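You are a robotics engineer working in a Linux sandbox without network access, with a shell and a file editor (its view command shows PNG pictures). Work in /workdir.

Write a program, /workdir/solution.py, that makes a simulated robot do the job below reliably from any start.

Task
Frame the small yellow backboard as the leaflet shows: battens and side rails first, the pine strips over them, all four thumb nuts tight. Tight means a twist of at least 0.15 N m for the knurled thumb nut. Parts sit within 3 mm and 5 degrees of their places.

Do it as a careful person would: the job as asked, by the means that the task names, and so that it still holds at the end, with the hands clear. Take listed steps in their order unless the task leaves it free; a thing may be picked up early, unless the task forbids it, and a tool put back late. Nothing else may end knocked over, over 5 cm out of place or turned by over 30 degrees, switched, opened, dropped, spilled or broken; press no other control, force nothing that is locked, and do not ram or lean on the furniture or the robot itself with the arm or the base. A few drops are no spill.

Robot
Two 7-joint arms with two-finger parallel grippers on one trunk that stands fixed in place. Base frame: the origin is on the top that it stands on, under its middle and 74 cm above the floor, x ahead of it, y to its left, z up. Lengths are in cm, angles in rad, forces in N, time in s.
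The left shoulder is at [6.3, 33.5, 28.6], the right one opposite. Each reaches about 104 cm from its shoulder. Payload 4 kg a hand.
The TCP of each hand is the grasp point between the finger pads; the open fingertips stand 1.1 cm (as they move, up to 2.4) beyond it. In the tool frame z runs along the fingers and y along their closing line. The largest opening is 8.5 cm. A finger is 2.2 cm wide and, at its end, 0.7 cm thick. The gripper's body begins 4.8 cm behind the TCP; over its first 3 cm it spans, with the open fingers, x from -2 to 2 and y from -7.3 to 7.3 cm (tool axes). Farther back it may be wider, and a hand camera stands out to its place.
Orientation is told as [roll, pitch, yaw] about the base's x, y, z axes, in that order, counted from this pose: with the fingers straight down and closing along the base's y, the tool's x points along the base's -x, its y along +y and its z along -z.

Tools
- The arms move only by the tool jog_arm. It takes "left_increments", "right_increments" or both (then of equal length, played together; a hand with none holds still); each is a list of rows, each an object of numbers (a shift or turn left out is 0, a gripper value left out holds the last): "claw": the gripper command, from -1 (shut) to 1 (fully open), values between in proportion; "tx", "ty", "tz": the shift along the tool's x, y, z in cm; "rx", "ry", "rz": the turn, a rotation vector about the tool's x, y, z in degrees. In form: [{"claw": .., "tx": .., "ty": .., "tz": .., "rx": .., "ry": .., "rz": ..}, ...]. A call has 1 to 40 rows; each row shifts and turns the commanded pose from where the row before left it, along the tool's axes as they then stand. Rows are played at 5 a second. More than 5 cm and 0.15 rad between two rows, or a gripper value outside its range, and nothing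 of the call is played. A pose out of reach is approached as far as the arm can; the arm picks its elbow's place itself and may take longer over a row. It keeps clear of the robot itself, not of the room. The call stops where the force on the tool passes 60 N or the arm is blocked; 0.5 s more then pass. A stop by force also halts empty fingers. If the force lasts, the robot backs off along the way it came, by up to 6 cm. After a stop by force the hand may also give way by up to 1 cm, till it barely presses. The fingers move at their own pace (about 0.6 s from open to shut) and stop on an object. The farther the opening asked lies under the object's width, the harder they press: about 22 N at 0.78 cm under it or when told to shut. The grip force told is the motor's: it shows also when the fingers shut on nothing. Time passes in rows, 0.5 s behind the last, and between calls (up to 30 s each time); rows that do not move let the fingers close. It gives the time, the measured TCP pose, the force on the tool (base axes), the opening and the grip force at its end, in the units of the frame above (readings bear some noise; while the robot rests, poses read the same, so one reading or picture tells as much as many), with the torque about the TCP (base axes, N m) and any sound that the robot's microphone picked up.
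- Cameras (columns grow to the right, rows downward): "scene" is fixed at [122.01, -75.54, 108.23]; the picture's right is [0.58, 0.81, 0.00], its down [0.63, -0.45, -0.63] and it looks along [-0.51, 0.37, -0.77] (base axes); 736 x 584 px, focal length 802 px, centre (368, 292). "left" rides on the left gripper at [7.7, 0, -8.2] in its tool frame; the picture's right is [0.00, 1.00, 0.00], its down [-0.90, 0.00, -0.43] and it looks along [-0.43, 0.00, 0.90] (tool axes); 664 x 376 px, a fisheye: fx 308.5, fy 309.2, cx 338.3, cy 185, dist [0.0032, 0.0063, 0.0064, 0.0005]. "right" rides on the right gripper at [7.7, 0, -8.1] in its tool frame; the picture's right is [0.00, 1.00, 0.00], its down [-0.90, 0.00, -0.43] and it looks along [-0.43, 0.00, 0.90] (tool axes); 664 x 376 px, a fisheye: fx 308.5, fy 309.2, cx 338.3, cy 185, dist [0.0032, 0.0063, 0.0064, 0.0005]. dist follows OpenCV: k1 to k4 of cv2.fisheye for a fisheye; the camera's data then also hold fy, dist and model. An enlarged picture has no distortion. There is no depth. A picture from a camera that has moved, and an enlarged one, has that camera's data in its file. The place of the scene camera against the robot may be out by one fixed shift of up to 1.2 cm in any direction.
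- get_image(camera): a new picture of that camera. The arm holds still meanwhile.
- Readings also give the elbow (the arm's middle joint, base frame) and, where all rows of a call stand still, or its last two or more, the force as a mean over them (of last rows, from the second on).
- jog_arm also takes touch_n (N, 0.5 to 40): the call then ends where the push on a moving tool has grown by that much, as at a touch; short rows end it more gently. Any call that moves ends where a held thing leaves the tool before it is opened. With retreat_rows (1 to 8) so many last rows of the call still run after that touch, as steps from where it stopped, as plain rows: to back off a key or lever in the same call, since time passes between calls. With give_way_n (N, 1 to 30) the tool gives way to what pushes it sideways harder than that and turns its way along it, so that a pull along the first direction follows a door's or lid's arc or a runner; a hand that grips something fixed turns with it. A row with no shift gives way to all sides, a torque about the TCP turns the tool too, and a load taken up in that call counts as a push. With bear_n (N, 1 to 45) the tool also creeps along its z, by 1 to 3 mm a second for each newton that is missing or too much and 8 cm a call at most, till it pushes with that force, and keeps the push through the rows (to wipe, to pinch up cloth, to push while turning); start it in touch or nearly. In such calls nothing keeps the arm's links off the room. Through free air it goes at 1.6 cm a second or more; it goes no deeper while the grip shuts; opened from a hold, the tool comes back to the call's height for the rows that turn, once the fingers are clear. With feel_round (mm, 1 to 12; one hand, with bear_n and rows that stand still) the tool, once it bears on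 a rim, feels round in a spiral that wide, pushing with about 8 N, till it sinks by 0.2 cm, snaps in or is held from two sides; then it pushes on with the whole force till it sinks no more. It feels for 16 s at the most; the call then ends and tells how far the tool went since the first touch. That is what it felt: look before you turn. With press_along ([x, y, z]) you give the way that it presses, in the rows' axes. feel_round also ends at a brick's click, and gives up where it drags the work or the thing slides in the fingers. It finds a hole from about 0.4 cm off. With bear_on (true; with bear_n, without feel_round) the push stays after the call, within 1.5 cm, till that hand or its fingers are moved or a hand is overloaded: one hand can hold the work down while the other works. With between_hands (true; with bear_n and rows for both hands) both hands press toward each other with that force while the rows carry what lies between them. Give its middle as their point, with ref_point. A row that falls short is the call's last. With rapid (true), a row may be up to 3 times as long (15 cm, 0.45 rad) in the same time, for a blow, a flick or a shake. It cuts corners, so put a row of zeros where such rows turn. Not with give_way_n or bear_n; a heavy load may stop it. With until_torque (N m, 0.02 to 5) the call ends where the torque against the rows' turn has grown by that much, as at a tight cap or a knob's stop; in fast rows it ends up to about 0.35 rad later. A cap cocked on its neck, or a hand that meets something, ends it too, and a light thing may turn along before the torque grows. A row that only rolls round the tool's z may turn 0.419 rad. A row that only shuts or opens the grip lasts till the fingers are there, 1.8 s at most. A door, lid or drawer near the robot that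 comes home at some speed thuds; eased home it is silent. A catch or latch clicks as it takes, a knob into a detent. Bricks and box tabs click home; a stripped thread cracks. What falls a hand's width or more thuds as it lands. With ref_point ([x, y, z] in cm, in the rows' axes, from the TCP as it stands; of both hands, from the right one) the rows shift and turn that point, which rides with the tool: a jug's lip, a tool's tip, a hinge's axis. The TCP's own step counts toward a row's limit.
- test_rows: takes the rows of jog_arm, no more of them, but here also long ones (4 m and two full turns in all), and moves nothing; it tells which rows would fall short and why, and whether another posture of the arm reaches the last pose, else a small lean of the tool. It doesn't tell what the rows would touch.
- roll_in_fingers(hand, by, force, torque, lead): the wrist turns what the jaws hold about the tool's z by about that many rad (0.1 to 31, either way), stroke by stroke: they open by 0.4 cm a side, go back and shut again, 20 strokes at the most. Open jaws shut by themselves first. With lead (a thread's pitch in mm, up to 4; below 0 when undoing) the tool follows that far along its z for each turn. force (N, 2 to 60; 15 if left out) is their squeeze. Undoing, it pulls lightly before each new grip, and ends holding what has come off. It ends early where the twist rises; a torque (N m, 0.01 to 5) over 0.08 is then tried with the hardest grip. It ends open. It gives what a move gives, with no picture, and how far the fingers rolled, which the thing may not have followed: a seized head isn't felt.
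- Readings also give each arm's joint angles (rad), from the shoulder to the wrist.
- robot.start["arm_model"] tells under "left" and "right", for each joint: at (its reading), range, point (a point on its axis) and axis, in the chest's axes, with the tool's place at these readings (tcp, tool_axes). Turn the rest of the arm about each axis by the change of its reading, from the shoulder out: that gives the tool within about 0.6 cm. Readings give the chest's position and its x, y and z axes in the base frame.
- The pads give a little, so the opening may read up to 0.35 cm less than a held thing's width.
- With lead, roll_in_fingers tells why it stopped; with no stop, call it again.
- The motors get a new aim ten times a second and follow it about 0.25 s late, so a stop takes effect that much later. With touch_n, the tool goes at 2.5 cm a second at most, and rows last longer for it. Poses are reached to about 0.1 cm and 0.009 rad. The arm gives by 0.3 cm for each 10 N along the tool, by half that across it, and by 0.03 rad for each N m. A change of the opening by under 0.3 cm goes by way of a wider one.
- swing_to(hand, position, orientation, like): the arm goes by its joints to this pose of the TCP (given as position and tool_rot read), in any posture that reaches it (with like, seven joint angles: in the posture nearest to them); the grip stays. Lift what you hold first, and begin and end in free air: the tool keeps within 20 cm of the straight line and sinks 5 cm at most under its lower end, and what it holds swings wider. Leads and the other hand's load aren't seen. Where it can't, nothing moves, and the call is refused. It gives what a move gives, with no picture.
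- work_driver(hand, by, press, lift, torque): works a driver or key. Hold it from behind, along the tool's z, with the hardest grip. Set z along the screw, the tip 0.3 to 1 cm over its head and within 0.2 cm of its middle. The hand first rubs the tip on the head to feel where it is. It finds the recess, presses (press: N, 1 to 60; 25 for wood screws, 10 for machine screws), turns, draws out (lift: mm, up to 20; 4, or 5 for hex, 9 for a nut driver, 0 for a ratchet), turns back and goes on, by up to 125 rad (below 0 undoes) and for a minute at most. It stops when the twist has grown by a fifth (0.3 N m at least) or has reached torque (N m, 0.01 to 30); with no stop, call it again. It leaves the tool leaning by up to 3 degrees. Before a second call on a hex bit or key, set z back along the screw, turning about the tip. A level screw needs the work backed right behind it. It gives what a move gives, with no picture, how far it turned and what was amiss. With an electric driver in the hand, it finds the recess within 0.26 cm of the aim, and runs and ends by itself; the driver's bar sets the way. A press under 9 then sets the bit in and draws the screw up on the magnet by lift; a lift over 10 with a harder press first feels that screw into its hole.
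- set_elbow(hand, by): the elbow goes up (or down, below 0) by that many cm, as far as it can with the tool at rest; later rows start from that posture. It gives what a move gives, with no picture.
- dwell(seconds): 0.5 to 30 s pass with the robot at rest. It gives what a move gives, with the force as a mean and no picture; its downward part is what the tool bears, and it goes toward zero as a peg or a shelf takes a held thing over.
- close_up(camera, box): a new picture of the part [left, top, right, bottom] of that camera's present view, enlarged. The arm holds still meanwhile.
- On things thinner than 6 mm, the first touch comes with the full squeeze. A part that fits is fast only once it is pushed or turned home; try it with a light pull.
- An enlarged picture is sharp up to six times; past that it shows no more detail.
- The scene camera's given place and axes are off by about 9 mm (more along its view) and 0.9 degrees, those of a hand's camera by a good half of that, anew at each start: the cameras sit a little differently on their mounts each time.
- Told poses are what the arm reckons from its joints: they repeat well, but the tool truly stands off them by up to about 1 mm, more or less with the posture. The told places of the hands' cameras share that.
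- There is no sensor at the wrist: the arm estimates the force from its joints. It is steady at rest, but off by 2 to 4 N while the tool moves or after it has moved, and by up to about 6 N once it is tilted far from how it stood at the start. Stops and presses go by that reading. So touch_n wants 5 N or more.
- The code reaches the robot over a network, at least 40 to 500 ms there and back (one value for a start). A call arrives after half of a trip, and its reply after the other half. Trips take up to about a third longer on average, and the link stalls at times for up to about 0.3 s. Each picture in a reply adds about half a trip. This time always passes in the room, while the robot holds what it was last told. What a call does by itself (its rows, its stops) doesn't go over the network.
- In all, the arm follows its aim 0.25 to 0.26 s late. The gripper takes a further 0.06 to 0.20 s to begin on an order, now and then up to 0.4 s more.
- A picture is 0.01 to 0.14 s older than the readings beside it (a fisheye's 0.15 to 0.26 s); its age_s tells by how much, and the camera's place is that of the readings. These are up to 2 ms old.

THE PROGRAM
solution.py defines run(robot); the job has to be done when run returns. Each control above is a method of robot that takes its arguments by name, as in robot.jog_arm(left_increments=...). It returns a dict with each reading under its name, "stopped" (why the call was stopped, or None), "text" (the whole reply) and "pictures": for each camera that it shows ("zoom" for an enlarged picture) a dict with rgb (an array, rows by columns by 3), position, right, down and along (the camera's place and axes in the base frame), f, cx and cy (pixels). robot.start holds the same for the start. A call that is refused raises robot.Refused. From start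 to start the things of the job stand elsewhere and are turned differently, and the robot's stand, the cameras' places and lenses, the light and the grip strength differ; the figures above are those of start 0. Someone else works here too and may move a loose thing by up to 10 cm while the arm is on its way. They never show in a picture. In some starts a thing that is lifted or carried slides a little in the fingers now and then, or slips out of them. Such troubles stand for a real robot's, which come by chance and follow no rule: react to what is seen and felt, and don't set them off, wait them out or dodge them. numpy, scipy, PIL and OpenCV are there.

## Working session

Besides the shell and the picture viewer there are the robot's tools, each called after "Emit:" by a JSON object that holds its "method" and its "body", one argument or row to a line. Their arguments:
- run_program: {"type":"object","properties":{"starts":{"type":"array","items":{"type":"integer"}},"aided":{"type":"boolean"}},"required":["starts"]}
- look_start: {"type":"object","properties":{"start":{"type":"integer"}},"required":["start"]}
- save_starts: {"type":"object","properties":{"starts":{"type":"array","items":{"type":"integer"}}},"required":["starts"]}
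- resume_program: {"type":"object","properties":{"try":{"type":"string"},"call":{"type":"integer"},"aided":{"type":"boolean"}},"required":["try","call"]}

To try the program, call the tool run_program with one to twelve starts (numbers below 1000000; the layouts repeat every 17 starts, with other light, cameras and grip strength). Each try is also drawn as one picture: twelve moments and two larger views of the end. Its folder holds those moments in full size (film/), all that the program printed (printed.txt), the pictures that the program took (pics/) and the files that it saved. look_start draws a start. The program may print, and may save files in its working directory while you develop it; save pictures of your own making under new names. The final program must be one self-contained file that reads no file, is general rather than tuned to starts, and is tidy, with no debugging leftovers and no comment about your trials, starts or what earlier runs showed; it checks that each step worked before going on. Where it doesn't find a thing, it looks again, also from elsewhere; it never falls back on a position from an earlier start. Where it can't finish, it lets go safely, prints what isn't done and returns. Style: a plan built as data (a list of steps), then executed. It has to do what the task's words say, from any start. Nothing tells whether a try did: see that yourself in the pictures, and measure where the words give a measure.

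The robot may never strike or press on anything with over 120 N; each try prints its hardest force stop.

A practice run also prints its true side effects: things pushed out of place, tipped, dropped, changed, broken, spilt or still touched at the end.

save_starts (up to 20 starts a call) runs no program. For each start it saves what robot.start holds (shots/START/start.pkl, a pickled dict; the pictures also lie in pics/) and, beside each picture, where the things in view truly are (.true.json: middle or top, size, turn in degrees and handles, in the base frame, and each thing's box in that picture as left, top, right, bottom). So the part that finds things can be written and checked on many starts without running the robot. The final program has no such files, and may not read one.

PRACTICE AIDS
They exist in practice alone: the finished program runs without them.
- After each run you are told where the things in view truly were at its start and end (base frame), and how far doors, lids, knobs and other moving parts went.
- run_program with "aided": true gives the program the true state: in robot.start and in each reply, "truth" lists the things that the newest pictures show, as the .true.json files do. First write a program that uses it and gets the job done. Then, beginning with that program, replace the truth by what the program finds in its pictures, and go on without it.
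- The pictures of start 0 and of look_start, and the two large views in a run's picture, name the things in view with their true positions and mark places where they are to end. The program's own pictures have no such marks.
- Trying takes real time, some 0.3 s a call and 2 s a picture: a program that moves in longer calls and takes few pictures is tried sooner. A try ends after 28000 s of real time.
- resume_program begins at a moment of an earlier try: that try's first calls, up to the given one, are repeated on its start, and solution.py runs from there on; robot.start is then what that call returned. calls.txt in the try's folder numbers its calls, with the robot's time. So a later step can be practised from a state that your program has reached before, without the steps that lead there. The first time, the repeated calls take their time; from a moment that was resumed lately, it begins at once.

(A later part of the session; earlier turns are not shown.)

```bash
cd /workdir; cat src/e_arm.py src/f_plan.py
```

```text
# ---------------------------------------------------------------- the right arm

DOWN = turn('y', 180)
SHOULDER, HAND_LENGTH = np.array([6.0, -33.0, 28.6]), 31.0
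NEAREST, FARTHEST = 25.0, 72.8      # from the shoulder to the wrist
CAMERA = np.array([7.7, 0.0, -8.2])
WIDE_OPEN, TIP = 8.5, finger_reach(0)
WIDE, TALL, CLOSE = (188, 0, 488, 260), (200, 0, 476, 340), (268, 130, 408, 310)    # parts of the picture


class Setback(Exception):
    """An attempt has failed, and another may follow."""


def tool_pose(place, yaw, lean=0.0, roll=0.0):
    return frame(place=place) @ turn('z', yaw) @ turn('y', lean) @ turn('x', roll) @ DOWN


def posture(poses):
    """For tool poses: the wrist's range and bearing from the shoulder, the tool's height, its yaw
    from that bearing (0 to 360, as the last joint turns), its lean and roll, and the arm's span."""
    poses = np.reshape(poses, (-1, 4, 4))
    wrist = poses[:, :3, 3] - HAND_LENGTH * poses[:, :3, 2] - SHOULDER
    bearing = np.degrees(np.arctan2(wrist[:, 1], wrist[:, 0]))
    axes = poses @ DOWN
    yaw, lean, roll = np.degrees([np.arctan2(axes[:, 1, 0], axes[:, 0, 0]), np.arcsin(np.clip(-axes[:, 2, 0], -1, 1)),
                                  np.arctan2(axes[:, 2, 1], axes[:, 2, 2])])
    return np.c_[np.hypot(wrist[:, 0], wrist[:, 1]), bearing, poses[:, 2, 3], (yaw - bearing) % 360, lean, roll,
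                 np.linalg.norm(wrist, axis=1)]


def in_reach(poses, margin=0.0):
    """Whether the arm gets to the poses with its wrist on its own side and its last joint free."""
    radius, bearing, _, yaw, lean, roll, span = posture(poses).T
    aside = SHOULDER[1] + radius * np.sin(np.radians(bearing))
    return ((span > NEAREST + margin) & (span < FARTHEST - margin) & (aside < 2) & (abs(bearing - 10) < 85)
            & (abs(yaw - 180) < 150) & (lean > -35) & (lean < 73) & (abs(roll) < 52))


def drawn_in(pose):
    """The pose, shifted level toward the shoulder if it lies beyond reach."""
    radius, bearing, *_, span = posture(pose)[0]
    excess = max(0.0, span - FARTHEST) * span / radius
    return frame(place=-excess * turn('z', bearing)[:3, 0]) @ pose


def between(start, end, shares):
    """Poses on the way from one to another; the wrist goes straight but keeps off the shoulder."""
    radii, bearings, heights, yaws, leans, rolls, _ = posture([start, end]).T
    wrists = radii * np.exp(1j * np.radians(bearings))
    poses = []
    for share in shares:
        wrist, height, yaw, lean, roll = (first + share * (last - first)
                                          for first, last in (wrists, heights, yaws + bearings, leans, rolls))
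        wrist *= max(1.0, min(*radii, 32.0) / abs(wrist))
        pose = tool_pose((0, 0, height), yaw, lean, roll)
        pose[:2, 3] = SHOULDER[:2] + (wrist.real, wrist.imag) + HAND_LENGTH * pose[:2, 2]
        poses.append(pose)
    return poses


def stages(start, end):
    """Poses from one to another, close enough together to tell whether the way is clear."""
    count = 5 + norm(end[:3, 3] - start[:3, 3]) / 1.5 + abs(np.diff(posture([start, end])[:, 3])[0]) / 6
    return between(start, end, np.linspace(0, 1, int(count)))


def twists_through(poses):
    return np.array([to_twist(invert(a) @ b) for a, b in zip(poses, poses[1:])])


def rows_through(poses):
    """One row for each step from a pose to the next."""
    return [dict(zip(('tx', 'ty', 'tz', 'rx', 'ry', 'rz'), np.r_[twist[:3], np.degrees(twist[3:])].tolist()))
            for twist in twists_through(poses)]


def rows_between(start, end, step, swing=0.14):
    """Rows that ease in and out, none of them longer than `step` or turning more than `swing` rad."""
    count = 1
    while True:
        speeds = np.minimum(3, np.minimum(np.arange(count), np.arange(count)[::-1]) + 1)
        poses = between(start, end, np.r_[0, np.cumsum(speeds)] / speeds.sum())
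        excess = (np.linalg.norm(twists_through(poses).reshape(-1, 2, 3), axis=2) / (step, swing)).max()
        if excess <= 1:
            return rows_through(poses)
        count = max(count + 1, int(count * excess * 0.9))


def claw(opening):
    return float(np.clip(2 * opening / WIDE_OPEN - 1, -1, 1))


class Hand:
    """The right hand: its readings, its moves and its camera."""

    def __init__(self, robot):
        self.robot, self.readings = robot, dict(robot.start)
        self.mount = np.eye(4)
        self.holding = False

    def pose_of(self, side):
        rotation = Rotation.from_euler('xyz', self.readings[side + '_tool_rot']).as_matrix()
        return frame(rotation, self.readings[side + '_position']) @ DOWN

    @property
    def pose(self):
        return self.pose_of('right')

    @property
    def opening(self):
        return self.readings['right_opening']

    @property
    def joints(self):
        return self.readings['right_joint angles']

    def call(self, control, **arguments):
        """Runs a control; returns whether it ended at the touch or twist that was asked for."""
        try:
            reply = getattr(self.robot, control)(**arguments)
        except self.robot.Refused as refusal:
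            raise Setback(f'{control} was refused: {refusal}') from refusal
        self.readings.update(reply)
        stopped = reply.get('stopped') or ''
        if 'left the tool' in stopped:
            if self.holding:
                self.holding = False
                raise Setback('the part slipped out of the fingers')
            return self.call(control, **arguments) if control != 'jog_arm' else False
        if stopped and 'asked' not in stopped and 'feel_round' not in arguments:
            raise Setback(stopped)
        return bool(stopped)

    def jog(self, rows, **options):
        return any(self.call('jog_arm', right_increments=rows[i:i + 40], **options) for i in range(0, len(rows), 40))

    def move(self, *poses, step=None, opening=None, **options):
        """Goes through the poses; returns whether a touch ended the move."""
        step = step or (2.5 if self.holding else 4.5)
        route = [self.pose, *poses]
        rows = [row for start, end in zip(route, route[1:]) for row in rows_between(start, end, step)]
        if opening is not None:
            rows[0]['claw'] = claw(opening)
        return self.jog(rows, **options)

    def rise(self, height, step=1.5):
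        self.move(shift(z=height) @ self.pose, step=step)

    def bear_down(self, force, rows, **options):
        self.jog([{}] * rows, bear_n=force, press_along=(-self.pose[2, :3]).tolist(), **options)

    def settle(self, goal, lever, tolerance=0.05):
        """Corrects the pose till points at the lever's length from the TCP are within tolerance."""
        for _ in range(5):
            error = to_twist(invert(self.pose) @ goal)
            if norm(error[:2]) + lever * abs(error[5]) < tolerance and abs(error[2]) < 0.15:
                break
            self.jog(rows_between(self.pose, goal, 1.0) + [{}])

    def can_follow(self, *poses):
        route = [self.pose, *poses]
        rows = [row for start, end in zip(route, route[1:]) for row in rows_between(start, end, 15, 0.7)]
        return 'fall short' not in self.robot.test_rows(right_increments=rows[:40])['text']

    def lift_elbow(self):
        """Brings the elbow back up if it has wandered aside."""
        if abs(self.joints[2]) > 0.6 and tilt(self.pose) < 25:
            with contextlib.suppress(Setback):
                self.call('set_elbow', hand='right', by=15)

    def unwind(self):
        """Rolls the empty hand back till its last joint is well clear of its stop."""
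        angle = np.degrees(min(0.0, self.joints[6] + 0.6))
        count = int(-angle / 20)
        if count:
            self.jog([{'rz': float(angle / (count + 1))}] * (count + 1))

    def set_opening(self, opening):
        self.jog([{'claw': claw(opening)}, {}])

    def pinch(self, drawing_back):
        """Shuts the fingers; drawing back meanwhile keeps their tips from going deeper."""
        rows = []
        if drawing_back:
            openings = np.linspace(self.opening, 2.9, int((self.opening - 2.9) / 0.45) + 1)
            steps = -np.diff([finger_reach(opening) for opening in openings], append=TIP)
            rows = [{'claw': claw(opening), 'tz': float(step)} for opening, step in zip(openings, steps)]
        self.jog(rows + [{'claw': -1.0}, {}])

    def let_go(self, opening):
        self.holding = False
        self.set_opening(opening)

    def look(self, box):
        self.jog([{}])
        picture = self.robot.close_up(camera='right', box=list(box))['pictures']['zoom']
        return View(picture, self.pose, self.opening, self.mount)


# ---------------------------------------------------------------- planning grasps and landings

Style = namedtuple('Style', 'offset spin skew lean roll')
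Grasp = namedtuple('Grasp', 'cost pose opening width held')
Shove = namedtuple('Shove', 'pose way on_top result')
AWKWARD, HOPELESS = 7.8, 14.0       # the costs from which a grasp is risky, and likely to fail

TABLE = (shift(50, 0, -5), np.array([200.0, 200.0, 5.0]))
ROBOT = [(shift(*SHOULDER[:2], 16) @ turn('z', angle), np.array([4.8, 3.0, 16.0])) for angle in (0, 60, 120)] \
    + [(shift(z=20) @ turn('z', angle), np.array([5.5, 3.4, 20.0])) for angle in (0, 60, 120)]
LEFT_PARK = (36, 14, 50)
LEFT_HAND = (shift(*LEFT_PARK) @ shift(z=20), np.array([13.0, 11.0, 24.0]))


def surface(boxes, spacings):
    """Points spread over the faces of the boxes."""
    points = []
    for (pose, half), spacing in zip(boxes, spacings):
        axes = [np.linspace(-1, 1, int(np.ceil(2 * h / spacing)) + 1) for h in half]
        grid = np.stack(np.meshgrid(*axes), -1).reshape(-1, 3)
        points.append(apply(pose, grid[np.abs(grid).max(axis=1) == 1] * half))
    return np.vstack(points)


@functools.lru_cache(None)
def gripper_points(opening):
    return surface(gripper_boxes(opening), [0.75, 0.8, 1.1, 1.3] * 2 + [1.4, 3.1, 1.8])


def part_points(part):
    """Points on the part's edges, in its own frame."""
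    return part.shape.edges[::2, :3]


def levelled(part, held):
    """The tool's lean and roll that bring a held part nearest to lying flat, and what is left."""
    along, _, up = (DOWN @ held)[:3, :3].T
    if part.kind == 'nut':
        lean = (np.degrees(np.arctan2(-up[0], up[2])) + 165) % 360 - 165
        roll = np.degrees(np.arcsin(up[1]))
    else:
        roll = np.degrees(np.arctan(up[1] / (up[2] + 1e-9)))
        along = turn('x', np.clip(roll, -45, 45))[:3, :3] @ along
        lean = np.degrees(np.arctan(along[2] / along[0]))
    possible = np.clip((lean, roll), (-30, -45), (60, 45))
    return *possible, norm(possible - (lean, roll))


def grip_frame(part):
    """A frame in the part with z upward and y the way to close on it; its width and its height."""
    if part.kind == 'nut':
        up = part.pose[:3, 2] * np.sign(part.pose[2, 2] + 1e-9)
        level = np.cross((0, 0, 1), up) if tilt(part.pose) > 1 else np.cross(up, (1, 0, 0))
        level = level / norm(level)
        return frame(np.column_stack([np.cross(level, up), level, up]), apply(part.pose, (0, 0, 0.175))), 2.5, 0.85
    quarter = max(range(4), key=lambda k: (part.pose @ turn('x', 90 * k))[2, 2])
    _, width, height = KINDS[part.kind].size
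    return (part.pose @ turn('x', 90 * quarter), *((height, width) if quarter % 2 else (width, height)))


@functools.lru_cache(None)
def grip_styles(kind, flat, height):
    """Ways to meet a part: their costs, and the tool's poses in the part's grip frame.

    The second pose is the one that the fingers square the part up to as they close.
    """
    if kind == 'nut':
        styles = [Style(offset, spin, 0, lean, 0) for spin in range(0, 360, 15) for lean in range(-90, 91, 10)
                  for offset in ([np.clip(lean / 40, -0.75, 0.75)] if flat else (-0.6, 0, 0.6))]
    else:
        styles = [Style(*style) for style in itertools.product(
            range(-8, 9, 2), (0, 180), range(-65, 66, 5), range(-20, 61, 10), range(-20, 21, 5))]
        styles = [style for style in styles if (style.roll == 0 or abs(style.skew) <= 5)
                  and abs(style.offset) + 2 / np.cos(np.radians(style.skew)) < KINDS[kind].size[0] / 2 - 1.1]

    def pose(x, spin, skew, lean, roll):
        if kind == 'nut':
            return tool_pose((0, 0, 0), spin, lean) @ shift(x, 0, 0.525 - TIP)
        sine = np.sin(np.radians(lean))
        rise = 1.1 * abs(sine) + (0.2 if roll else 0) + (0.15 if skew else 0.25)
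        ahead = turn('z', spin + skew)[:3, 0] * -1.4 * sine * abs(sine)
        return tool_pose(ahead + (x, 0, rise - height / 2), spin + skew, lean, roll) @ shift(z=-TIP)

    costs = np.abs(styles) @ (1 / 4, 0, 1 / 10, 1 / 25, 1 / 8)
    if kind == 'nut' and not flat:
        costs += [4 * abs(np.sin(np.radians(style.spin))) + abs(style.offset) for style in styles]
    poses = np.array([pose(*style) for style in styles])
    return styles, costs, poses, np.array([pose(*style._replace(skew=0, roll=0)) for style in styles])


def approach(pose, distance):
    """The pose, raised in the plane of the fingers."""
    up = np.array([0, 0, 1]) - pose[2, 1] * pose[:3, 1]
    return frame(place=distance * up / norm(up)) @ pose


def lookout(pose):
    """Where the hand stands to look at a part that it is about to take."""
    return drawn_in(shift(z=2.0) @ pose @ shift(z=-11.0))


def retreat(opening):
    """How far the hand draws back as the fingers shut from a wide opening and grow longer."""
    return TIP - finger_reach(opening) if opening > 4.5 else 0.0


def roomiest(pose, up, across, width, lifts, supports, obstacles):
    """The best (ease, opening, shift upward) for a grasp, or None if the fingers have no room."""
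    options = []
    for margin in (0.9, 0.6, 0.35):
        opening = round(min(WIDE_OPEN, across + 2 * margin), 1)
        points = apply(pose, np.vstack([gripper_points(opening) + (0, 0, retreat(opening)),
                                        gripper_points(round(width, 1))]))
        lift = next((lift for lift in lifts if supports.clearance(points + lift * up) > 0.13), None)
        if lift is not None:
            room = min(obstacles.clearance(points + height * up) for height in (lift, lift + 1.5))
            if room > 0.05:
                options.append((min(room, margin, 0.6) - lift, opening, lift * up))
                if options[-1][0] >= 0.6:
                    break
    return max(options, key=lambda option: option[0], default=None)


def swing(pivot, degrees):
    """A turn about the vertical through a point."""
    return frame(place=pivot) @ turn('z', degrees) @ frame(place=-pivot)


def swing_cost(part, pivot, degrees, supports, obstacles):
    """What it costs if the part meets something as it is turned about a point where it lies."""
    swung = np.vstack([apply(swing(pivot, share * degrees) @ part.pose, part_points(part)) for share in (0.3, 0.6, 1)])
    return 1.5 * (obstacles.clearance(swung) < 0) + 6 * (supports.clearance(swung + (0, 0, 0.5)) < -0.02)


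def plan_grasps(part, supports, obstacles, present):
    """Yields grasps that are in reach and clear of everything else, the cheapest first.

    A direct grasp, which holds the part fit to be put in its place, costs less than one that only
    fetches it.  A grasp's pose is the tool's before the fingers shut.
    """
    base, width, height = grip_frame(part)
    styles, costs, poses, squared = grip_styles(part.kind, tilt(part.pose) < 15, height)
    if height > width:
        base = base @ shift(z=0.9)
    poses, helds = base @ poses, invert(base @ squared) @ part.pose
    if part.kind == 'nut':
        direct = [part.pose[2, 2] > 0.99 and style.lean == 0 for style in styles]
    else:
        direct = [height < width and abs(x) <= 2 and abs(lean) <= 10 and skew == roll == 0
                  for x, _, skew, lean, roll in styles]
    costs = costs + 2 * np.logical_not(direct) + abs(posture(poses)[:, 3] - posture(present)[0, 3]) / 500
    waiting = []
    for index in sorted(np.nonzero(in_reach(poses))[0], key=lambda i: costs[i])[:600]:
        while waiting and waiting[0].cost <= costs[index]:
            yield waiting.pop(0)
        pose, held, style = poses[index], helds[index], styles[index]
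        up, skew = -pose[:3, 2] if part.kind == 'nut' else base[:3, 2], np.radians(style.skew)
        across = (width + 2.2 * abs(np.sin(skew))) / np.cos(skew)
        best = roomiest(pose, up, across, width, np.arange(0, 0.55 - abs(style.roll) / 45, 0.15), supports, obstacles)
        if best:
            ease, opening, lift = best
            pose, held = frame(place=lift) @ pose, frame(place=-lift @ pose[:3, :3]) @ held
            cost = costs[index] + 5 * (0.6 - ease) + levelled(part, held)[2] / 8
            if skew:
                cost += swing_cost(part, apply(base, (style.offset, 0, 0)), style.skew, supports, obstacles)
            grasp = Grasp(cost, pose @ shift(z=retreat(opening)), opening, width, held)
            if in_reach(grasp.pose)[0]:
                waiting = sorted(waiting + [grasp], key=lambda grasp: grasp.cost)
    yield from waiting


def is_handy(part, held):
    """Whether a part that is held like this can be put in its place."""
    if part.kind == 'nut':
        level = held[2, 2] < -0.99 and abs(held[0, 3]) < 0.5
    else:
        level = tilt(held) < 14 and abs(held[1, 2]) < 0.07 and abs(held[0, 3]) < 3.2
    tips = (apply(invert(held), gripper_points(2.4))[:, 2] * -np.sign(held[2, 2])).min()
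    half = KINDS[part.kind].size[2] / 2
    return level and -half < tips < half - 0.35


def plan_landings(part, held, width, work_board, obstacles, present):
    """Yields tool poses that lay a held part on a free spot of the work board, handy to take it from."""
    lean, roll, _ = levelled(part, held)
    own = apply(held, part_points(part))
    points = np.vstack([own, gripper_points(round(width + 1.6, 1))])
    half = np.array(WORK_BOARD_SIZE[:2]) / 2
    spots = apply(work_board.pose, [(x, y, 0) for x in np.arange(-half[0], half[0], 1.5)
                                    for y in np.arange(-half[1] + 2.5, half[1] - 2, 1.5)])
    spots = np.array([frame(place=spot) for spot in spots])
    spots = spots[in_reach(spots @ tool_pose((0, 0, 2.6), 200), 3.5)]
    poses = []
    for yaw in range(0, 360, 15):
        pose = tool_pose((0, 0, 0), yaw, lean, roll)
        poses.append(spots @ shift(*-(pose @ held)[:2, 3], 0.12 - apply(pose, points)[:, 2].min()) @ pose)
    poses = np.concatenate(poses)
    poses = poses[in_reach(poses, 1.0)]
    costs = (np.linalg.norm((poses @ held - present @ held)[:, :2, 3], axis=1) / 12
             + abs(posture(poses)[:, 3] - posture(present)[0, 3]) / 60)
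    poses, onto_board = poses[np.argsort(costs)], invert(work_board.pose)
    for room in (2.8, 2.0, 1.2):
        for pose in poses:
            lying = apply(pose, own[::3])
            if ((abs(apply(onto_board, lying)[:, :2]) < half - 0.4 * room).all()
                    and obstacles.clearance(lying) > room and obstacles.clearance(apply(pose, points)) > 0.6):
                yield pose


def plan_low_way(start, goal, room):
    """A way that climbs only as things get in the way, so that a nut which falls does not bounce and roll."""
    poses, lifts, lift = [shift(z=start[2, 3] - pose[2, 3]) @ pose for pose in stages(start, goal)], [], 0.0
    for pose in poses[1:]:
        while room(shift(z=lift) @ pose) < 0.5:
            lift += 0.25
            if lift > 8:
                return None
        lifts.append(lift)
    for i in reversed(range(len(lifts) - 1)):
        lifts[i] = max(lifts[i], lifts[i + 1] - 1.5)
    poses = [shift(z=height) @ pose for height, pose in zip(lifts + [lift], poses)]
    return poses + [goal] if in_reach(poses).all() else None


def shut_fingers(place, yaw, lean):
    """The tool's pose with the shut fingers' tips over a place, and their lowest edge at its height."""
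    return tool_pose(np.add(place, (0, 0, 1.1 * abs(np.sin(np.radians(lean))))), yaw, lean) @ shift(z=-TIP)


def hook_pose(part, contact, way, supports, obstacles):
    """Where the shut fingers reach down behind a point of a far bar to move it a way."""
    yaw = np.degrees(np.arctan2(*(SHOULDER - contact)[1::-1]))
    for lean, floor, gap in itertools.product((40, 50, 60), (0, WORK_BOARD_SIZE[2]), np.arange(1.8, 4.5, 0.3)):
        pose = shut_fingers((*(contact - gap * way / norm(way))[:2], floor + 0.25), yaw, lean)
        points = apply(pose, gripper_points(0.0))
        if (floor < contact[2] - 0.2 and in_reach([pose, frame(place=1.1 * way) @ pose]).all()
                and Boxes(part.boxes()).clearance(points) > 0.3):
            swept = np.vstack([points + share * way for share in (0, 0.5, 1.1)])
            if min(supports.clearance(swept), obstacles.clearance(swept)) > 0.13:
                return pose
    return None


def plan_hook(part, cost, supports, obstacles, present):
    """For a far bar whose grasp has this cost: a shove at one of its ends that makes it easier to take."""
    half, options = KINDS[part.kind].size[0] / 2, []
    for end, degrees in itertools.product((-1, 1), range(-30, 31, 5)):
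        contact, pivot = apply(part.pose, [(end * (half - 3), 0, 0), (-end * 0.7 * half, 0, 0)])
        way = apply(swing(pivot, degrees), contact) - contact
        if degrees and swing_cost(part, pivot, 1.1 * degrees, supports, obstacles) < 2:
            pose = hook_pose(part, contact, way, supports, obstacles)
            moved = Thing(part.kind, part.shape, swing(pivot, degrees) @ part.pose)
            grasp = pose is not None and next(plan_grasps(moved, supports, obstacles, present), None)
            if grasp and grasp.cost < cost - 1.2:
                options.append((grasp.cost + norm(moved.place - SHOULDER) / 5,
                                Shove(pose, way * (1 + 0.6 / norm(way)), False, moved.pose)))
    return min(options, key=lambda option: option[0])[1] if options else None


def plan_drag(part, work_board, supports, obstacles):
    """For a part that the fingers cannot get round: a drag from on top, to where there is more room."""
    points = apply(part.pose, part_points(part))
    on_table = part.place[2] < work_board.place[2] + 0.15
    onto_board, half = invert(work_board.pose), np.array(WORK_BOARD_SIZE[:2]) / 2 + np.multiply(on_table, (20, 5))

    def state(way):
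        moved = points + way
        overhang = (abs(apply(onto_board, moved)[:, :2]) - half).max()
        return np.array([obstacles.clearance(moved), supports.clearance(moved + (0, 0, 0.3)), -overhang])

    limits, options = np.minimum(state(np.zeros(3)), (0.2, 0.1, 1.0)) - 0.12, []
    for angle in range(0, 360, 15):
        for length in np.arange(0.5, 5.1, 0.5):
            way = length * turn('z', angle)[:3, 0]
            if (state(way) < limits).any():
                break
            remoteness = max(0.0, abs(norm((part.place + way - SHOULDER)[:2]) - 48) - 22)
            options.append((min(state(way)[0], 3.5) - 0.1 * abs(length - 2) - 0.5 * remoteness, way))
    if not options:
        return None
    way = max(options, key=lambda option: option[0])[1]
    top = points[np.linalg.norm((points - part.place)[:, :2], axis=1) < 1.8, 2].max()
    poses = [shut_fingers((*(part.place + ahead * way / norm(way))[:2], top - 0.5), yaw, lean)
             for lean in (0, 20, -20, 40, 60, 72) for ahead in (0, 0.6) for yaw in range(0, 360, 15)]
    options = [(min(0.4, obstacles.clearance(apply(pose, gripper_points(0.0)) + (0, 0, 0.5))), pose)
               for pose in poses if in_reach([pose, frame(place=way) @ pose]).all()]
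    room, pose = max(options, default=(-1, None), key=lambda option: option[0] - tilt(option[1]) / 200
                     - abs(posture(option[1])[0, 3] - 150) / 2000)
    return Shove(pose, way * (1 + 0.8 / norm(way)), True, frame(place=way) @ part.pose) if room > -0.1 else None
```

```bash
cd /workdir; cat src/c_vision.py; cat dev/trace.py; cat dev/lg.sh; cat dev/t13.py dev/t14.py dev/t15.py
```

```text
# ---------------------------------------------------------------- fitting shapes to pictures

Match = namedtuple('Match', 'points seen normals targets weights sorts')
LOOSE = np.array([1.0, 1.0, 1.0, 0.3, 0.3, 0.3])
LEVEL = np.array([3.0, 3.0, 0.02, 0.002, 0.002, 0.3])
STEADY = np.array([0.05, 0.05, 0.05, 0.002, 0.002, 0.002])
MOUNT_ERROR = np.array([0.6, 0.6, 0.6, 0.015, 0.015, 0.015])
COARSE, FINE = (0.8, 0.6, 0.4, 0.25, 0.15, 0.1), (0.3, 0.2, 0.1, 0.06)


class View:
    """An enlarged picture of the hand camera.  `mount` corrects the camera's told pose."""

    def __init__(self, picture, tool, opening, mount):
        left, _, right = np.linalg.svd(np.column_stack([picture[k] for k in ('right', 'down', 'along')]))
        self.told = frame(left @ right, picture['position'])
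        self.mount, self.tool = mount, tool
        self.focal, self.centre = picture['f'], np.array([picture['cx'], picture['cy']]) - 0.5
        self.tone = np.log(picture['rgb'].astype(np.float32) + 30)
        self.gripper = [(tool @ pose, half + 0.12) for pose, half in gripper_boxes(opening)[:-2]]
        self.blurred = {}

    @property
    def pose(self):
        return self.told @ self.mount

    def pixels(self, seen):
        return self.centre + self.focal * seen[:, :2] / np.maximum(seen[:, 2:], 0.1)

    def inside(self, pixels, margin):
        return ((pixels > margin) & (pixels < np.array(self.tone.shape[1::-1]) - 1 - margin)).all(axis=1)

    def shows(self, points, margin=5):
        points = np.atleast_2d(points)
        pixels = self.pixels(apply(invert(self.pose), points))
        return self.inside(pixels, margin) & ~Boxes(self.gripper).hide(self.pose[:3, 3], points)

    def sample(self, level, pixels):
        if level not in self.blurred:
            self.blurred[level] = cv2.GaussianBlur(self.tone, (0, 0), 0.7 * level)
        return cv2.remap(self.blurred[level], pixels.astype(np.float32), None, cv2.INTER_LINEAR,
                         borderMode=cv2.BORDER_REPLICATE)

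    def match(self, thing, reach, others=()):
        """Seeks an edge in the picture within reach of each visible edge point of the thing."""
        camera = self.pose
        points, tangents, sorts = thing.shape.outline(apply(invert(thing.pose), camera[:3, 3]))
        relative = invert(camera) @ thing.pose
        seen = apply(relative, points)
        pixels = self.pixels(seen)
        along = self.pixels(apply(relative, points + 0.01 * tangents)) - pixels
        length = np.linalg.norm(along, axis=1) + 1e-9
        keep = (seen[:, 2] > 2) & self.inside(pixels, 4) & (length * seen[:, 2] > 0.002 * self.focal)
        if keep.any():
            keep[keep] = ~Boxes(self.gripper + thing.boxes() + list(others)).hide(
                camera[:3, 3], apply(thing.pose, points[keep]))
        if keep.sum() < 6:
            return None
        points, seen, pixels, sorts = points[keep], seen[keep], pixels[keep], sorts[keep]
        along = along[keep] / length[keep, None]
        normals = np.c_[-along[:, 1], along[:, 0]]
        span = np.maximum(2.0, reach * self.focal / seen[:, 2])
        span[sorts == HOLE] = np.minimum(span, 0.4 * self.focal / seen[:, 2])[sorts == HOLE]
        level = int(2 ** np.clip(np.round(np.log2(np.median(span) / 6)), 0, 4))
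        steps = np.linspace(-1, 1, 25)
        grid = pixels[:, None] + (steps * span[:, None])[..., None] * normals[:, None]
        across, lengthwise = (
            np.linalg.norm(self.sample(level, grid + level * d[:, None])
                           - self.sample(level, grid - level * d[:, None]), axis=2)
            for d in (normals, along))
        contrast = across - 0.6 * lengthwise
        before, here, after = across[:, :-2], across[:, 1:-1], across[:, 2:]
        firm = np.clip(contrast[:, 1:-1], 0, None) * ((here > before) & (here >= after))
        best = (np.sqrt(firm) * np.exp(-0.7 * steps[1:-1] ** 2)).argmax(axis=1)
        before, here, after, firm = (a[np.arange(len(best)), best] for a in (before, here, after, firm))
        finer = np.clip(0.5 * (after - before) / np.maximum(2 * here - before - after, 1e-6), -0.5, 0.5)
        offsets = (steps[best + 1] + finer / 12) * span
        weights = firm ** 2 / (firm ** 2 + 0.07 ** 2)
        return Match(points, seen, normals, pixels + offsets[:, None] * normals, weights, sorts)

    def errors(self, match, pose):
        """How far (cm) each matched point lies off its edge, and how that grows as it moves."""
        seen = apply(invert(self.pose) @ pose, match.points)
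        depth = match.seen[:, 2]
        errors = ((self.pixels(seen) - match.targets) * match.normals).sum(1) * depth / self.focal
        slopes = np.c_[match.normals, -(match.normals * seen[:, :2]).sum(1) / seen[:, 2]]
        return errors, slopes, seen


def adjust(entries, reach, mount=None):
    """Least-squares steps that bring things, and the mount if given, to their matched edges.

    An entry holds a thing, its (view, match) pairs, its expected pose and its freedom about that.
    """
    for _ in range(2):
        strength = np.concatenate([freedom for *_, freedom in entries] + [MOUNT_ERROR]) ** -2.0
        drift = [to_twist(invert(prior) @ thing.pose) for thing, _, prior, _ in entries]
        drift.append(np.zeros(6) if mount is None else to_twist(mount))
        matrix, vector = np.diag(strength), strength * np.concatenate(drift)
        for i, (thing, matches, _, _) in enumerate(entries):
            columns = np.r_[6 * i:6 * i + 6, -6:0]
            for view, match in matches:
                if match is None:
                    continue
                errors, slopes, seen = view.errors(match, thing.pose)
                own = slopes @ (invert(view.pose) @ thing.pose)[:3, :3]
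                camera = -np.c_[slopes, np.cross(seen, slopes)] * (mount is not None)
                rows = np.c_[own, np.cross(match.points, own), camera]
                noise = np.maximum(0.5 * reach, 0.7 * seen[:, 2] / view.focal)
                weights = match.weights / (noise ** 2 + 2 * errors ** 2) / 2
                matrix[np.ix_(columns, columns)] += rows.T @ (weights[:, None] * rows)
                vector[columns] += rows.T @ (weights * errors)
        steps = -np.linalg.solve(matrix, vector).reshape(-1, 6)
        for (thing, *_), step in zip(entries, steps):
            thing.pose = thing.pose @ from_twist(step)
        if mount is not None:
            mount[:] = mount @ from_twist(steps[-1])


def fit(thing, views, reaches, freedom=LOOSE, others=()):
    """Moves the thing until its edges meet those in the views, and returns its score.

    `freedom` tells how far it may be expected to be from where it began, in its own axes.
    """
    prior = thing.pose
    for reach in reaches:
        adjust([(thing, [(view, view.match(thing, reach, others)) for view in views], prior, freedom)], reach)
    return rate(thing, views, others)


def fit_mount(things, views, mount):
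    """Refines the camera's mount together with level things that several views show."""
    priors = [thing.pose for thing in things]
    for reach in FINE:
        adjust([(thing, [(view, view.match(thing, reach)) for view in views], prior, LEVEL)
                for thing, prior in zip(things, priors)], reach, mount)


def support(thing, views, others=()):
    """For each sort of edge: the share that the views bear out, and how many points they show."""
    found, shown = np.zeros(4), np.zeros(4)
    for view in views:
        match = view.match(thing, 0.15, others)
        if match is not None:
            errors = view.errors(match, thing.pose)[0]
            close = np.exp(-(errors / (0.05 + 1.0 * match.seen[:, 2] / view.focal)) ** 2)
            found += np.bincount(match.sorts, match.weights * close, 4)
            shown += np.bincount(match.sorts, minlength=4)
    return found / np.maximum(shown, 1), shown


def rate(thing, views, others=()):
    """Scores a thing from 0 to 1; every sort of edge has to be there, and enough of it in view."""
    shares, shown = support(thing, views, others)
    weights = np.minimum(shown / (30, 7, 12, 20), 1)
    mean = np.exp((weights * np.log(shares + 0.02)).sum() / max(weights.sum(), 1e-9))
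    thing.score = float(mean * min(1.0, weights.sum() / 1.8))
    return thing.score



# ================= dev tracing =================
import pickle as _pk, time as _tm, traceback as _tb
_OUT=open('out.txt','w'); _T0=_tm.time(); _PICS=[]; _JOB=[None]; _N=[0]
def P(*a):
    print(*a,file=_OUT,flush=True)
def F(x,d=2): return np.array2string(np.round(np.asarray(x,float),d)+0.,separator=',',max_line_width=200,suppress_small=True).replace(' ','')
def D(p): return f'{p.kind}{F(p.place)} h{heading(p.pose):.1f} T{tilt(p.pose):.0f} s{p.score:.2f}'
def TP(T):
    q=posture(T)[0]; return f'{F(T[:3,3])} yaw{(q[3]+q[1])%360:.1f} l{q[4]:.1f} r{q[5]:.1f} d{q[6]:.0f}'
class _Spy:
    def __init__(s,r): s.r=r; s.start=r.start; s.Refused=r.Refused
    def __getattr__(s,n):
        def f(**k):
            t=_tm.time(); _N[0]+=1
            try: r=getattr(s.r,n)(**k)
            except Exception as e: P('   #%d'%_N[0],n,'EXC',repr(e)[:300]); raise
            rows=k.get('right_increments'); opt={a:b for a,b in k.items() if a not in('right_increments','left_increments','press_along','camera','hand')}
            if n=='close_up': _PICS.append(dict(pic=r['pictures']['zoom'],tool=_JOB[0].hand.pose,opening=_JOB[0].hand.opening,mount=_JOB[0].hand.mount.copy(),call=_N[0],truth=r.get('truth'))); P(f'   #{_N[0]} PIC {len(_PICS)-1}')
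            elif n=='test_rows':
                if 'every row' not in r['text']: P(f'   #{_N[0]} test',r['text'][:300].replace('\n',' | '))
            elif 'right_position' in r:
                T=frame(Rotation.from_euler('xyz',r['right_tool_rot']).as_matrix(),r['right_position'])@DOWN
                ex=' | '.join(l for l in r['text'].split('\n') if not l.startswith(('left','right','chest','time_s')) and l.strip())
                P(f'   #{_N[0]} {n[:4]}{len(rows) if rows else ""}',opt or '',TP(T),'F'+F(r['right_ft_force'],0),'Mz%.2f'%r['right_moment'][2],'o%.2f'%r['right_opening'],'q'+F(r['right_joint angles'],1),'t%.0f/%.0f'%(r['time_s'],_tm.time()-_T0),ex[:400])
            return r
        return f
def _wrap(name,after=None,before=None):
    g=getattr(Job,name)
    def f(self,*a,**k):
        _JOB[0]=self
        if before: P(before(self,*a))
        try: r=g(self,*a,**k)
        except Setback as e: P(' !!',name,e); raise
        if after: P(after(self,r,*a))
        return r
    setattr(Job,name,f)
_wrap('get_ready',lambda s,r:'left elbow '+F(s.hand.readings['left_elbow'])+F(s.hand.readings['left_position']))
_NM={'small yellow backboard':'backboard','yellow frame batten':'batten','brown side rail':'side rail','short pine cover strip':'short strip','long pine cover strip':'long strip','knurled thumb nut':'nut'}
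def _cmp(s):
    T={}
    for p in _PICS[-7:]:
        t=p['truth'] or []
        for x in (t['things'] if isinstance(t,dict) else t):
            if x['name'] in _NM and not any(k[0]==_NM[x['name']] and norm(np.subtract(k[1],x['centre']))<.3 for k in T): T[(_NM[x['name']],tuple(x['centre']))]=x
    out=[]; known=s.loose+[Thing(st.kind,None,s.board.pose@slot(st)) for st in s.done]
    for (k,c),x in T.items():
        if k!='backboard' and not any(p.kind==k and norm(p.place-c)<.45 for p in known): out.append(f' MISSED {k}{F(c)} yaw{x["yaw"]} T{x["tilt"]}')
    for p in s.loose if T else []:
        if not any(p.kind==k and norm(p.place-c)<.45 for k,c in T): out.append(' GHOST '+D(p))
    return ''.join('\n'+o for o in out)
_wrap('survey',lambda s,r,*a:'SURVEY mount'+F(to_twist(s.hand.mount),3)+' '+D(s.board)+' '+D(s.work_board)+'\n  '+'\n  '.join(D(p) for p in s.loose)+_cmp(s))
def _save(s,step,attempt):
    if s.work_board: _pk.dump(dict(board=s.board.pose,wb=s.work_board.pose,loose=[(p.kind,p.pose,p.score) for p in s.loose],done=[PLAN.index(d) for d in s.done],mount=s.hand.mount),open(f'state{_N[0]}.pkl','wb'))
    return f'=== STEP {PLAN.index(step)} {step.action} {step.kind} attempt {attempt} after call {_N[0]}'
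_wrap('carry_out',before=_save)
def _H(s): return F(s.held[:3,3])+' rot'+F(np.degrees(to_twist(nearest_twin(s.held@(DOWN if s.held[2,2]<0 else np.eye(4)),np.eye(4)))[3:]),1)
_wrap('shove',before=lambda s,p,v:f' SHOVE top={v.on_top} {D(p)} by {F(v.way)} at {TP(v.pose)} expect {F(v.result[:3,3])} h{heading(v.result):.0f}')
_wrap('grasp_for',lambda s,g,p:f' NO GRASP {D(p)}' if g is None else f' grasp {D(p)} -> c{g.cost:.1f} {TP(g.pose)} o{g.opening} skew{(heading(g.pose@g.held)-heading(p.pose)+90)%180-90:.0f} x{g.held[0,3]:.1f}')
_wrap('recheck',lambda s,r,ps,v:' recheck '+'; '.join(D(p) for p in ps))
_wrap('search',lambda s,r,*v:' search '+'; '.join(D(p) for p in r)+' missing '+str(s.missing()))
_wrap('measure_held',lambda s,r,v:' held '+_H(s)+(f' s{r.score:.2f}' if r else ' UNSEEN')+f' handy={is_handy(s.part,s.held)}',lambda s,v:' held before '+_H(s))
_wrap('line_up',lambda s,r,st:' line_up '+TP(r)+' vs board '+F(handiest(s.seats(st))[:3,3])+f' s{s.last.score:.2f}')
_wrap('overlook',lambda s,r:' overlook '+D(s.board))
_wrap('sight',lambda s,r,st:' SIGHT '+D(r[0])+f' gap{r[1]:.2f} err'+F(to_twist(invert(s.board.pose@slot(st))@r[0].pose),2) if r[0] else ' SIGHT none')
_wrap('set_down',lambda s,r:' set down '+D(s.part)); _wrap('pick'); _wrap('press_again',before=lambda *a:' PRESS AGAIN')
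def restore(job,file):
    d=_pk.load(open(file,'rb')); job.hand.mount[:]=d['mount']; sh=BACKBOARD
    job.done=[PLAN[i] for i in d['done']]
    for st in job.done[:12]: sh=sh.joined(SHAPES[st.kind],slot(st))
    job.board=Thing('backboard',sh,d['board'],1); job.work_board=Thing('work board',WORK_BOARD,d['wb'],1)
    job.loose=[Thing(k,SHAPES[k],p,s) for k,p,s in d['loose']]; _JOB[0]=job
_run=run
def traced(body):
    def run(robot):
        try: body(_Spy(robot))
        except BaseException as e:
            P(_tb.format_exc()); print('CRASH',repr(e)[:200])
        finally:
            for p in _PICS: p['pic']=dict(p['pic'],rgb=cv2.imencode('.jpg',p['pic']['rgb'][...,::-1],[1,96])[1])
            _pk.dump(_PICS,open('views.pkl','wb')); P('END real %.0f cpu %.0f'%(_tm.time()-_T0,_tm.process_time()))
    return run
run=traced(_run)
#!/bin/bash
# compact log: dev/lg.sh run [from] [to]
sed -n "${2:-1},${3:-9999}p" runs/$1/out.txt | grep -v -E "PIC|jog_1  |search  missing \[\]|held before" | sed -E 's/ q\[[^]]*\]//; s/ Mz[-0-9.]+//; s/stopped in row ([0-9]+) \(right hand\): the force on the tool changed.*/TOUCH\1/; s/^   //; s/\/[0-9]+ / /' | cut -c1-${W:-200}
from t7 import *
import re
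def sights(run,kind='nut'):
    """(step index, pic index, board pose guess, line) for nut sights"""
    out=[]; L=open(f'/workdir/runs/{run}/out.txt').read().split('\n'); pic=None
    for l in L:
        if 'STEP' in l: k=int(l.split()[2])
        if ' PIC ' in l: pic=int(l.split()[-1])
        m=re.search(r'backboard\[(.*?)\] h(\S+)',l)
        if m: B=shift(*eval(m[1]))@turn('z',float(m[2]))
        if 'SIGHT' in l and PLAN[k].kind==kind: out.append((k,pic,B,l))
    return out
def board_for(k,B):
    sh=BACKBOARD
    for st in PLAN[:min(k,12)]: sh=sh.joined(SHAPES[st.kind],slot(st))
    return Thing('backboard',sh,B,1)
if __name__=='__main__':
    ims=[]
    for run,idx in (('020_start268',(0,4,5)),('020_start271',(0,9)),('020_start269',(1,)),('020_start266',(2,)),('020_start262',(0,))):
        V=loadv(run); S=sights(run)
        for i in idx:
            k,pic,B,l=S[i]; v=V[pic]; b=board_for(k,B); p=Thing('nut',SHAPES['nut'],B@slot(PLAN[k]))
            fit(p,[v],COARSE[1:],LOOSE*(1,1,.02,.01,.01,.3),b.boxes()); sh,n=support(p,[v],b.boxes())
            print(run[-3:],k,'s%.2f'%p.score,sh.round(2),n,(p.place-(B@slot(PLAN[k]))[:3,3]).round(2),l[:60])
            c=v.pixels(apply(invert(v.pose),[p.place]))[0].astype(int); im=draw(v,[p],1,b.boxes())
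            f=lambda im:cv2.getRectSubPix(im,(240,240),(float(c[0]),float(c[1]))); ims.append((f(v.rgb),f(im)))
    rows=[np.hstack([x[j] for x in ims[a:a+4]]) for a in (0,4) for j in (0,1)]
    cv2.imwrite('/workdir/runs/tmp/v.png',np.vstack(rows)[...,::-1])
from t13 import *
import glob
SEAT={r:nut_shape(hole=r) for r in (0.2,0.22)}
res={}
for grp in ('020','019'):
  for d in sorted(glob.glob(f'/workdir/runs/{grp}_*')):
    run=d.split('/')[-1]; V=loadv(run); seen=set(); R_=[]
    for k,pic,B,l in sights(run):
        if grp=='019' and 'none' in l: continue
        if run=='020_start271' and pic in (): continue
        v=V[pic]; b=board_for(k,B); pl=B@slot(PLAN[k]); row=[]
        for shp,z in ((SEAT[0.2],0),(SEAT[0.22],0),(SHAPES['nut'],0.6),(SHAPES['nut'].without(HOLE),0.3)):
            p=Thing('nut',shp,pl@shift(z=z)); fit(p,[v],COARSE[1:],LOOSE*(1,1,1,.03,.03,.3),b.boxes()); e=to_twist(invert(pl)@p.pose); sh,n=support(p,[v],b.boxes())
            row+=[p.score,e[2],sh[HOLE] if n[HOLE] else sh[ROUND]]
        R_.append(row)
    R_=np.array(R_); f=lambda c:'%.2f..%.2f'%(R_[:,c].min(),R_[:,c].max())
    print(run,len(R_),' | '.join(f's{f(c)} z{f(c+1)} h{f(c+2)}' for c in (0,3,6,9)))
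from t13 import *
import glob
def helds(run):
    L=open(f'/workdir/runs/{run}/out.txt').read().split('\n'); out=[]
    for i,l in enumerate(L):
        if 'STEP' in l: k=int(l.split()[2])
        if ' PIC ' in l: pic=int(l.split()[-1])
        if l.startswith(' held before') and PLAN[k].kind!='nut':
            a,b=re.findall(r'\[(.*?)\]',l); H=frame(Rotation.from_rotvec(np.radians(eval(b))).as_matrix(),eval(a))@DOWN
            out.append((k,pic,H,L[i+1]))
    return out
if __name__=='__main__':
  n=0
  for d in sorted(glob.glob('/workdir/runs/020_*')+glob.glob('/workdir/runs/019_*')):
    run=d.split('/')[-1]; V=loadv(run)
    for k,pic,H,l in helds(run):
        v=V[pic]; kind=PLAN[k].kind; n+=1
        p=Thing(kind,SHAPES[kind].without(END),v.tool@H); s=fit(p,[v],COARSE[1:]+FINE[-1:],np.array([0.6, 0.15, 0.4, 0.02, 0.08, 0.03]))
        if s<=0.8:
            e=to_twist(invert(v.tool@H)@p.pose); full=rate(Thing(kind,SHAPES[kind],p.pose),[v])
            print(run[-3:],kind[:5],pic,'o%.2f'%v.opening,'first s%.2f/%.2f'%(s,full),e[:3].round(2),np.degrees(e[3:]).round(1),'|',l[6:].replace('handy=','')[:56])
  print(n)
```

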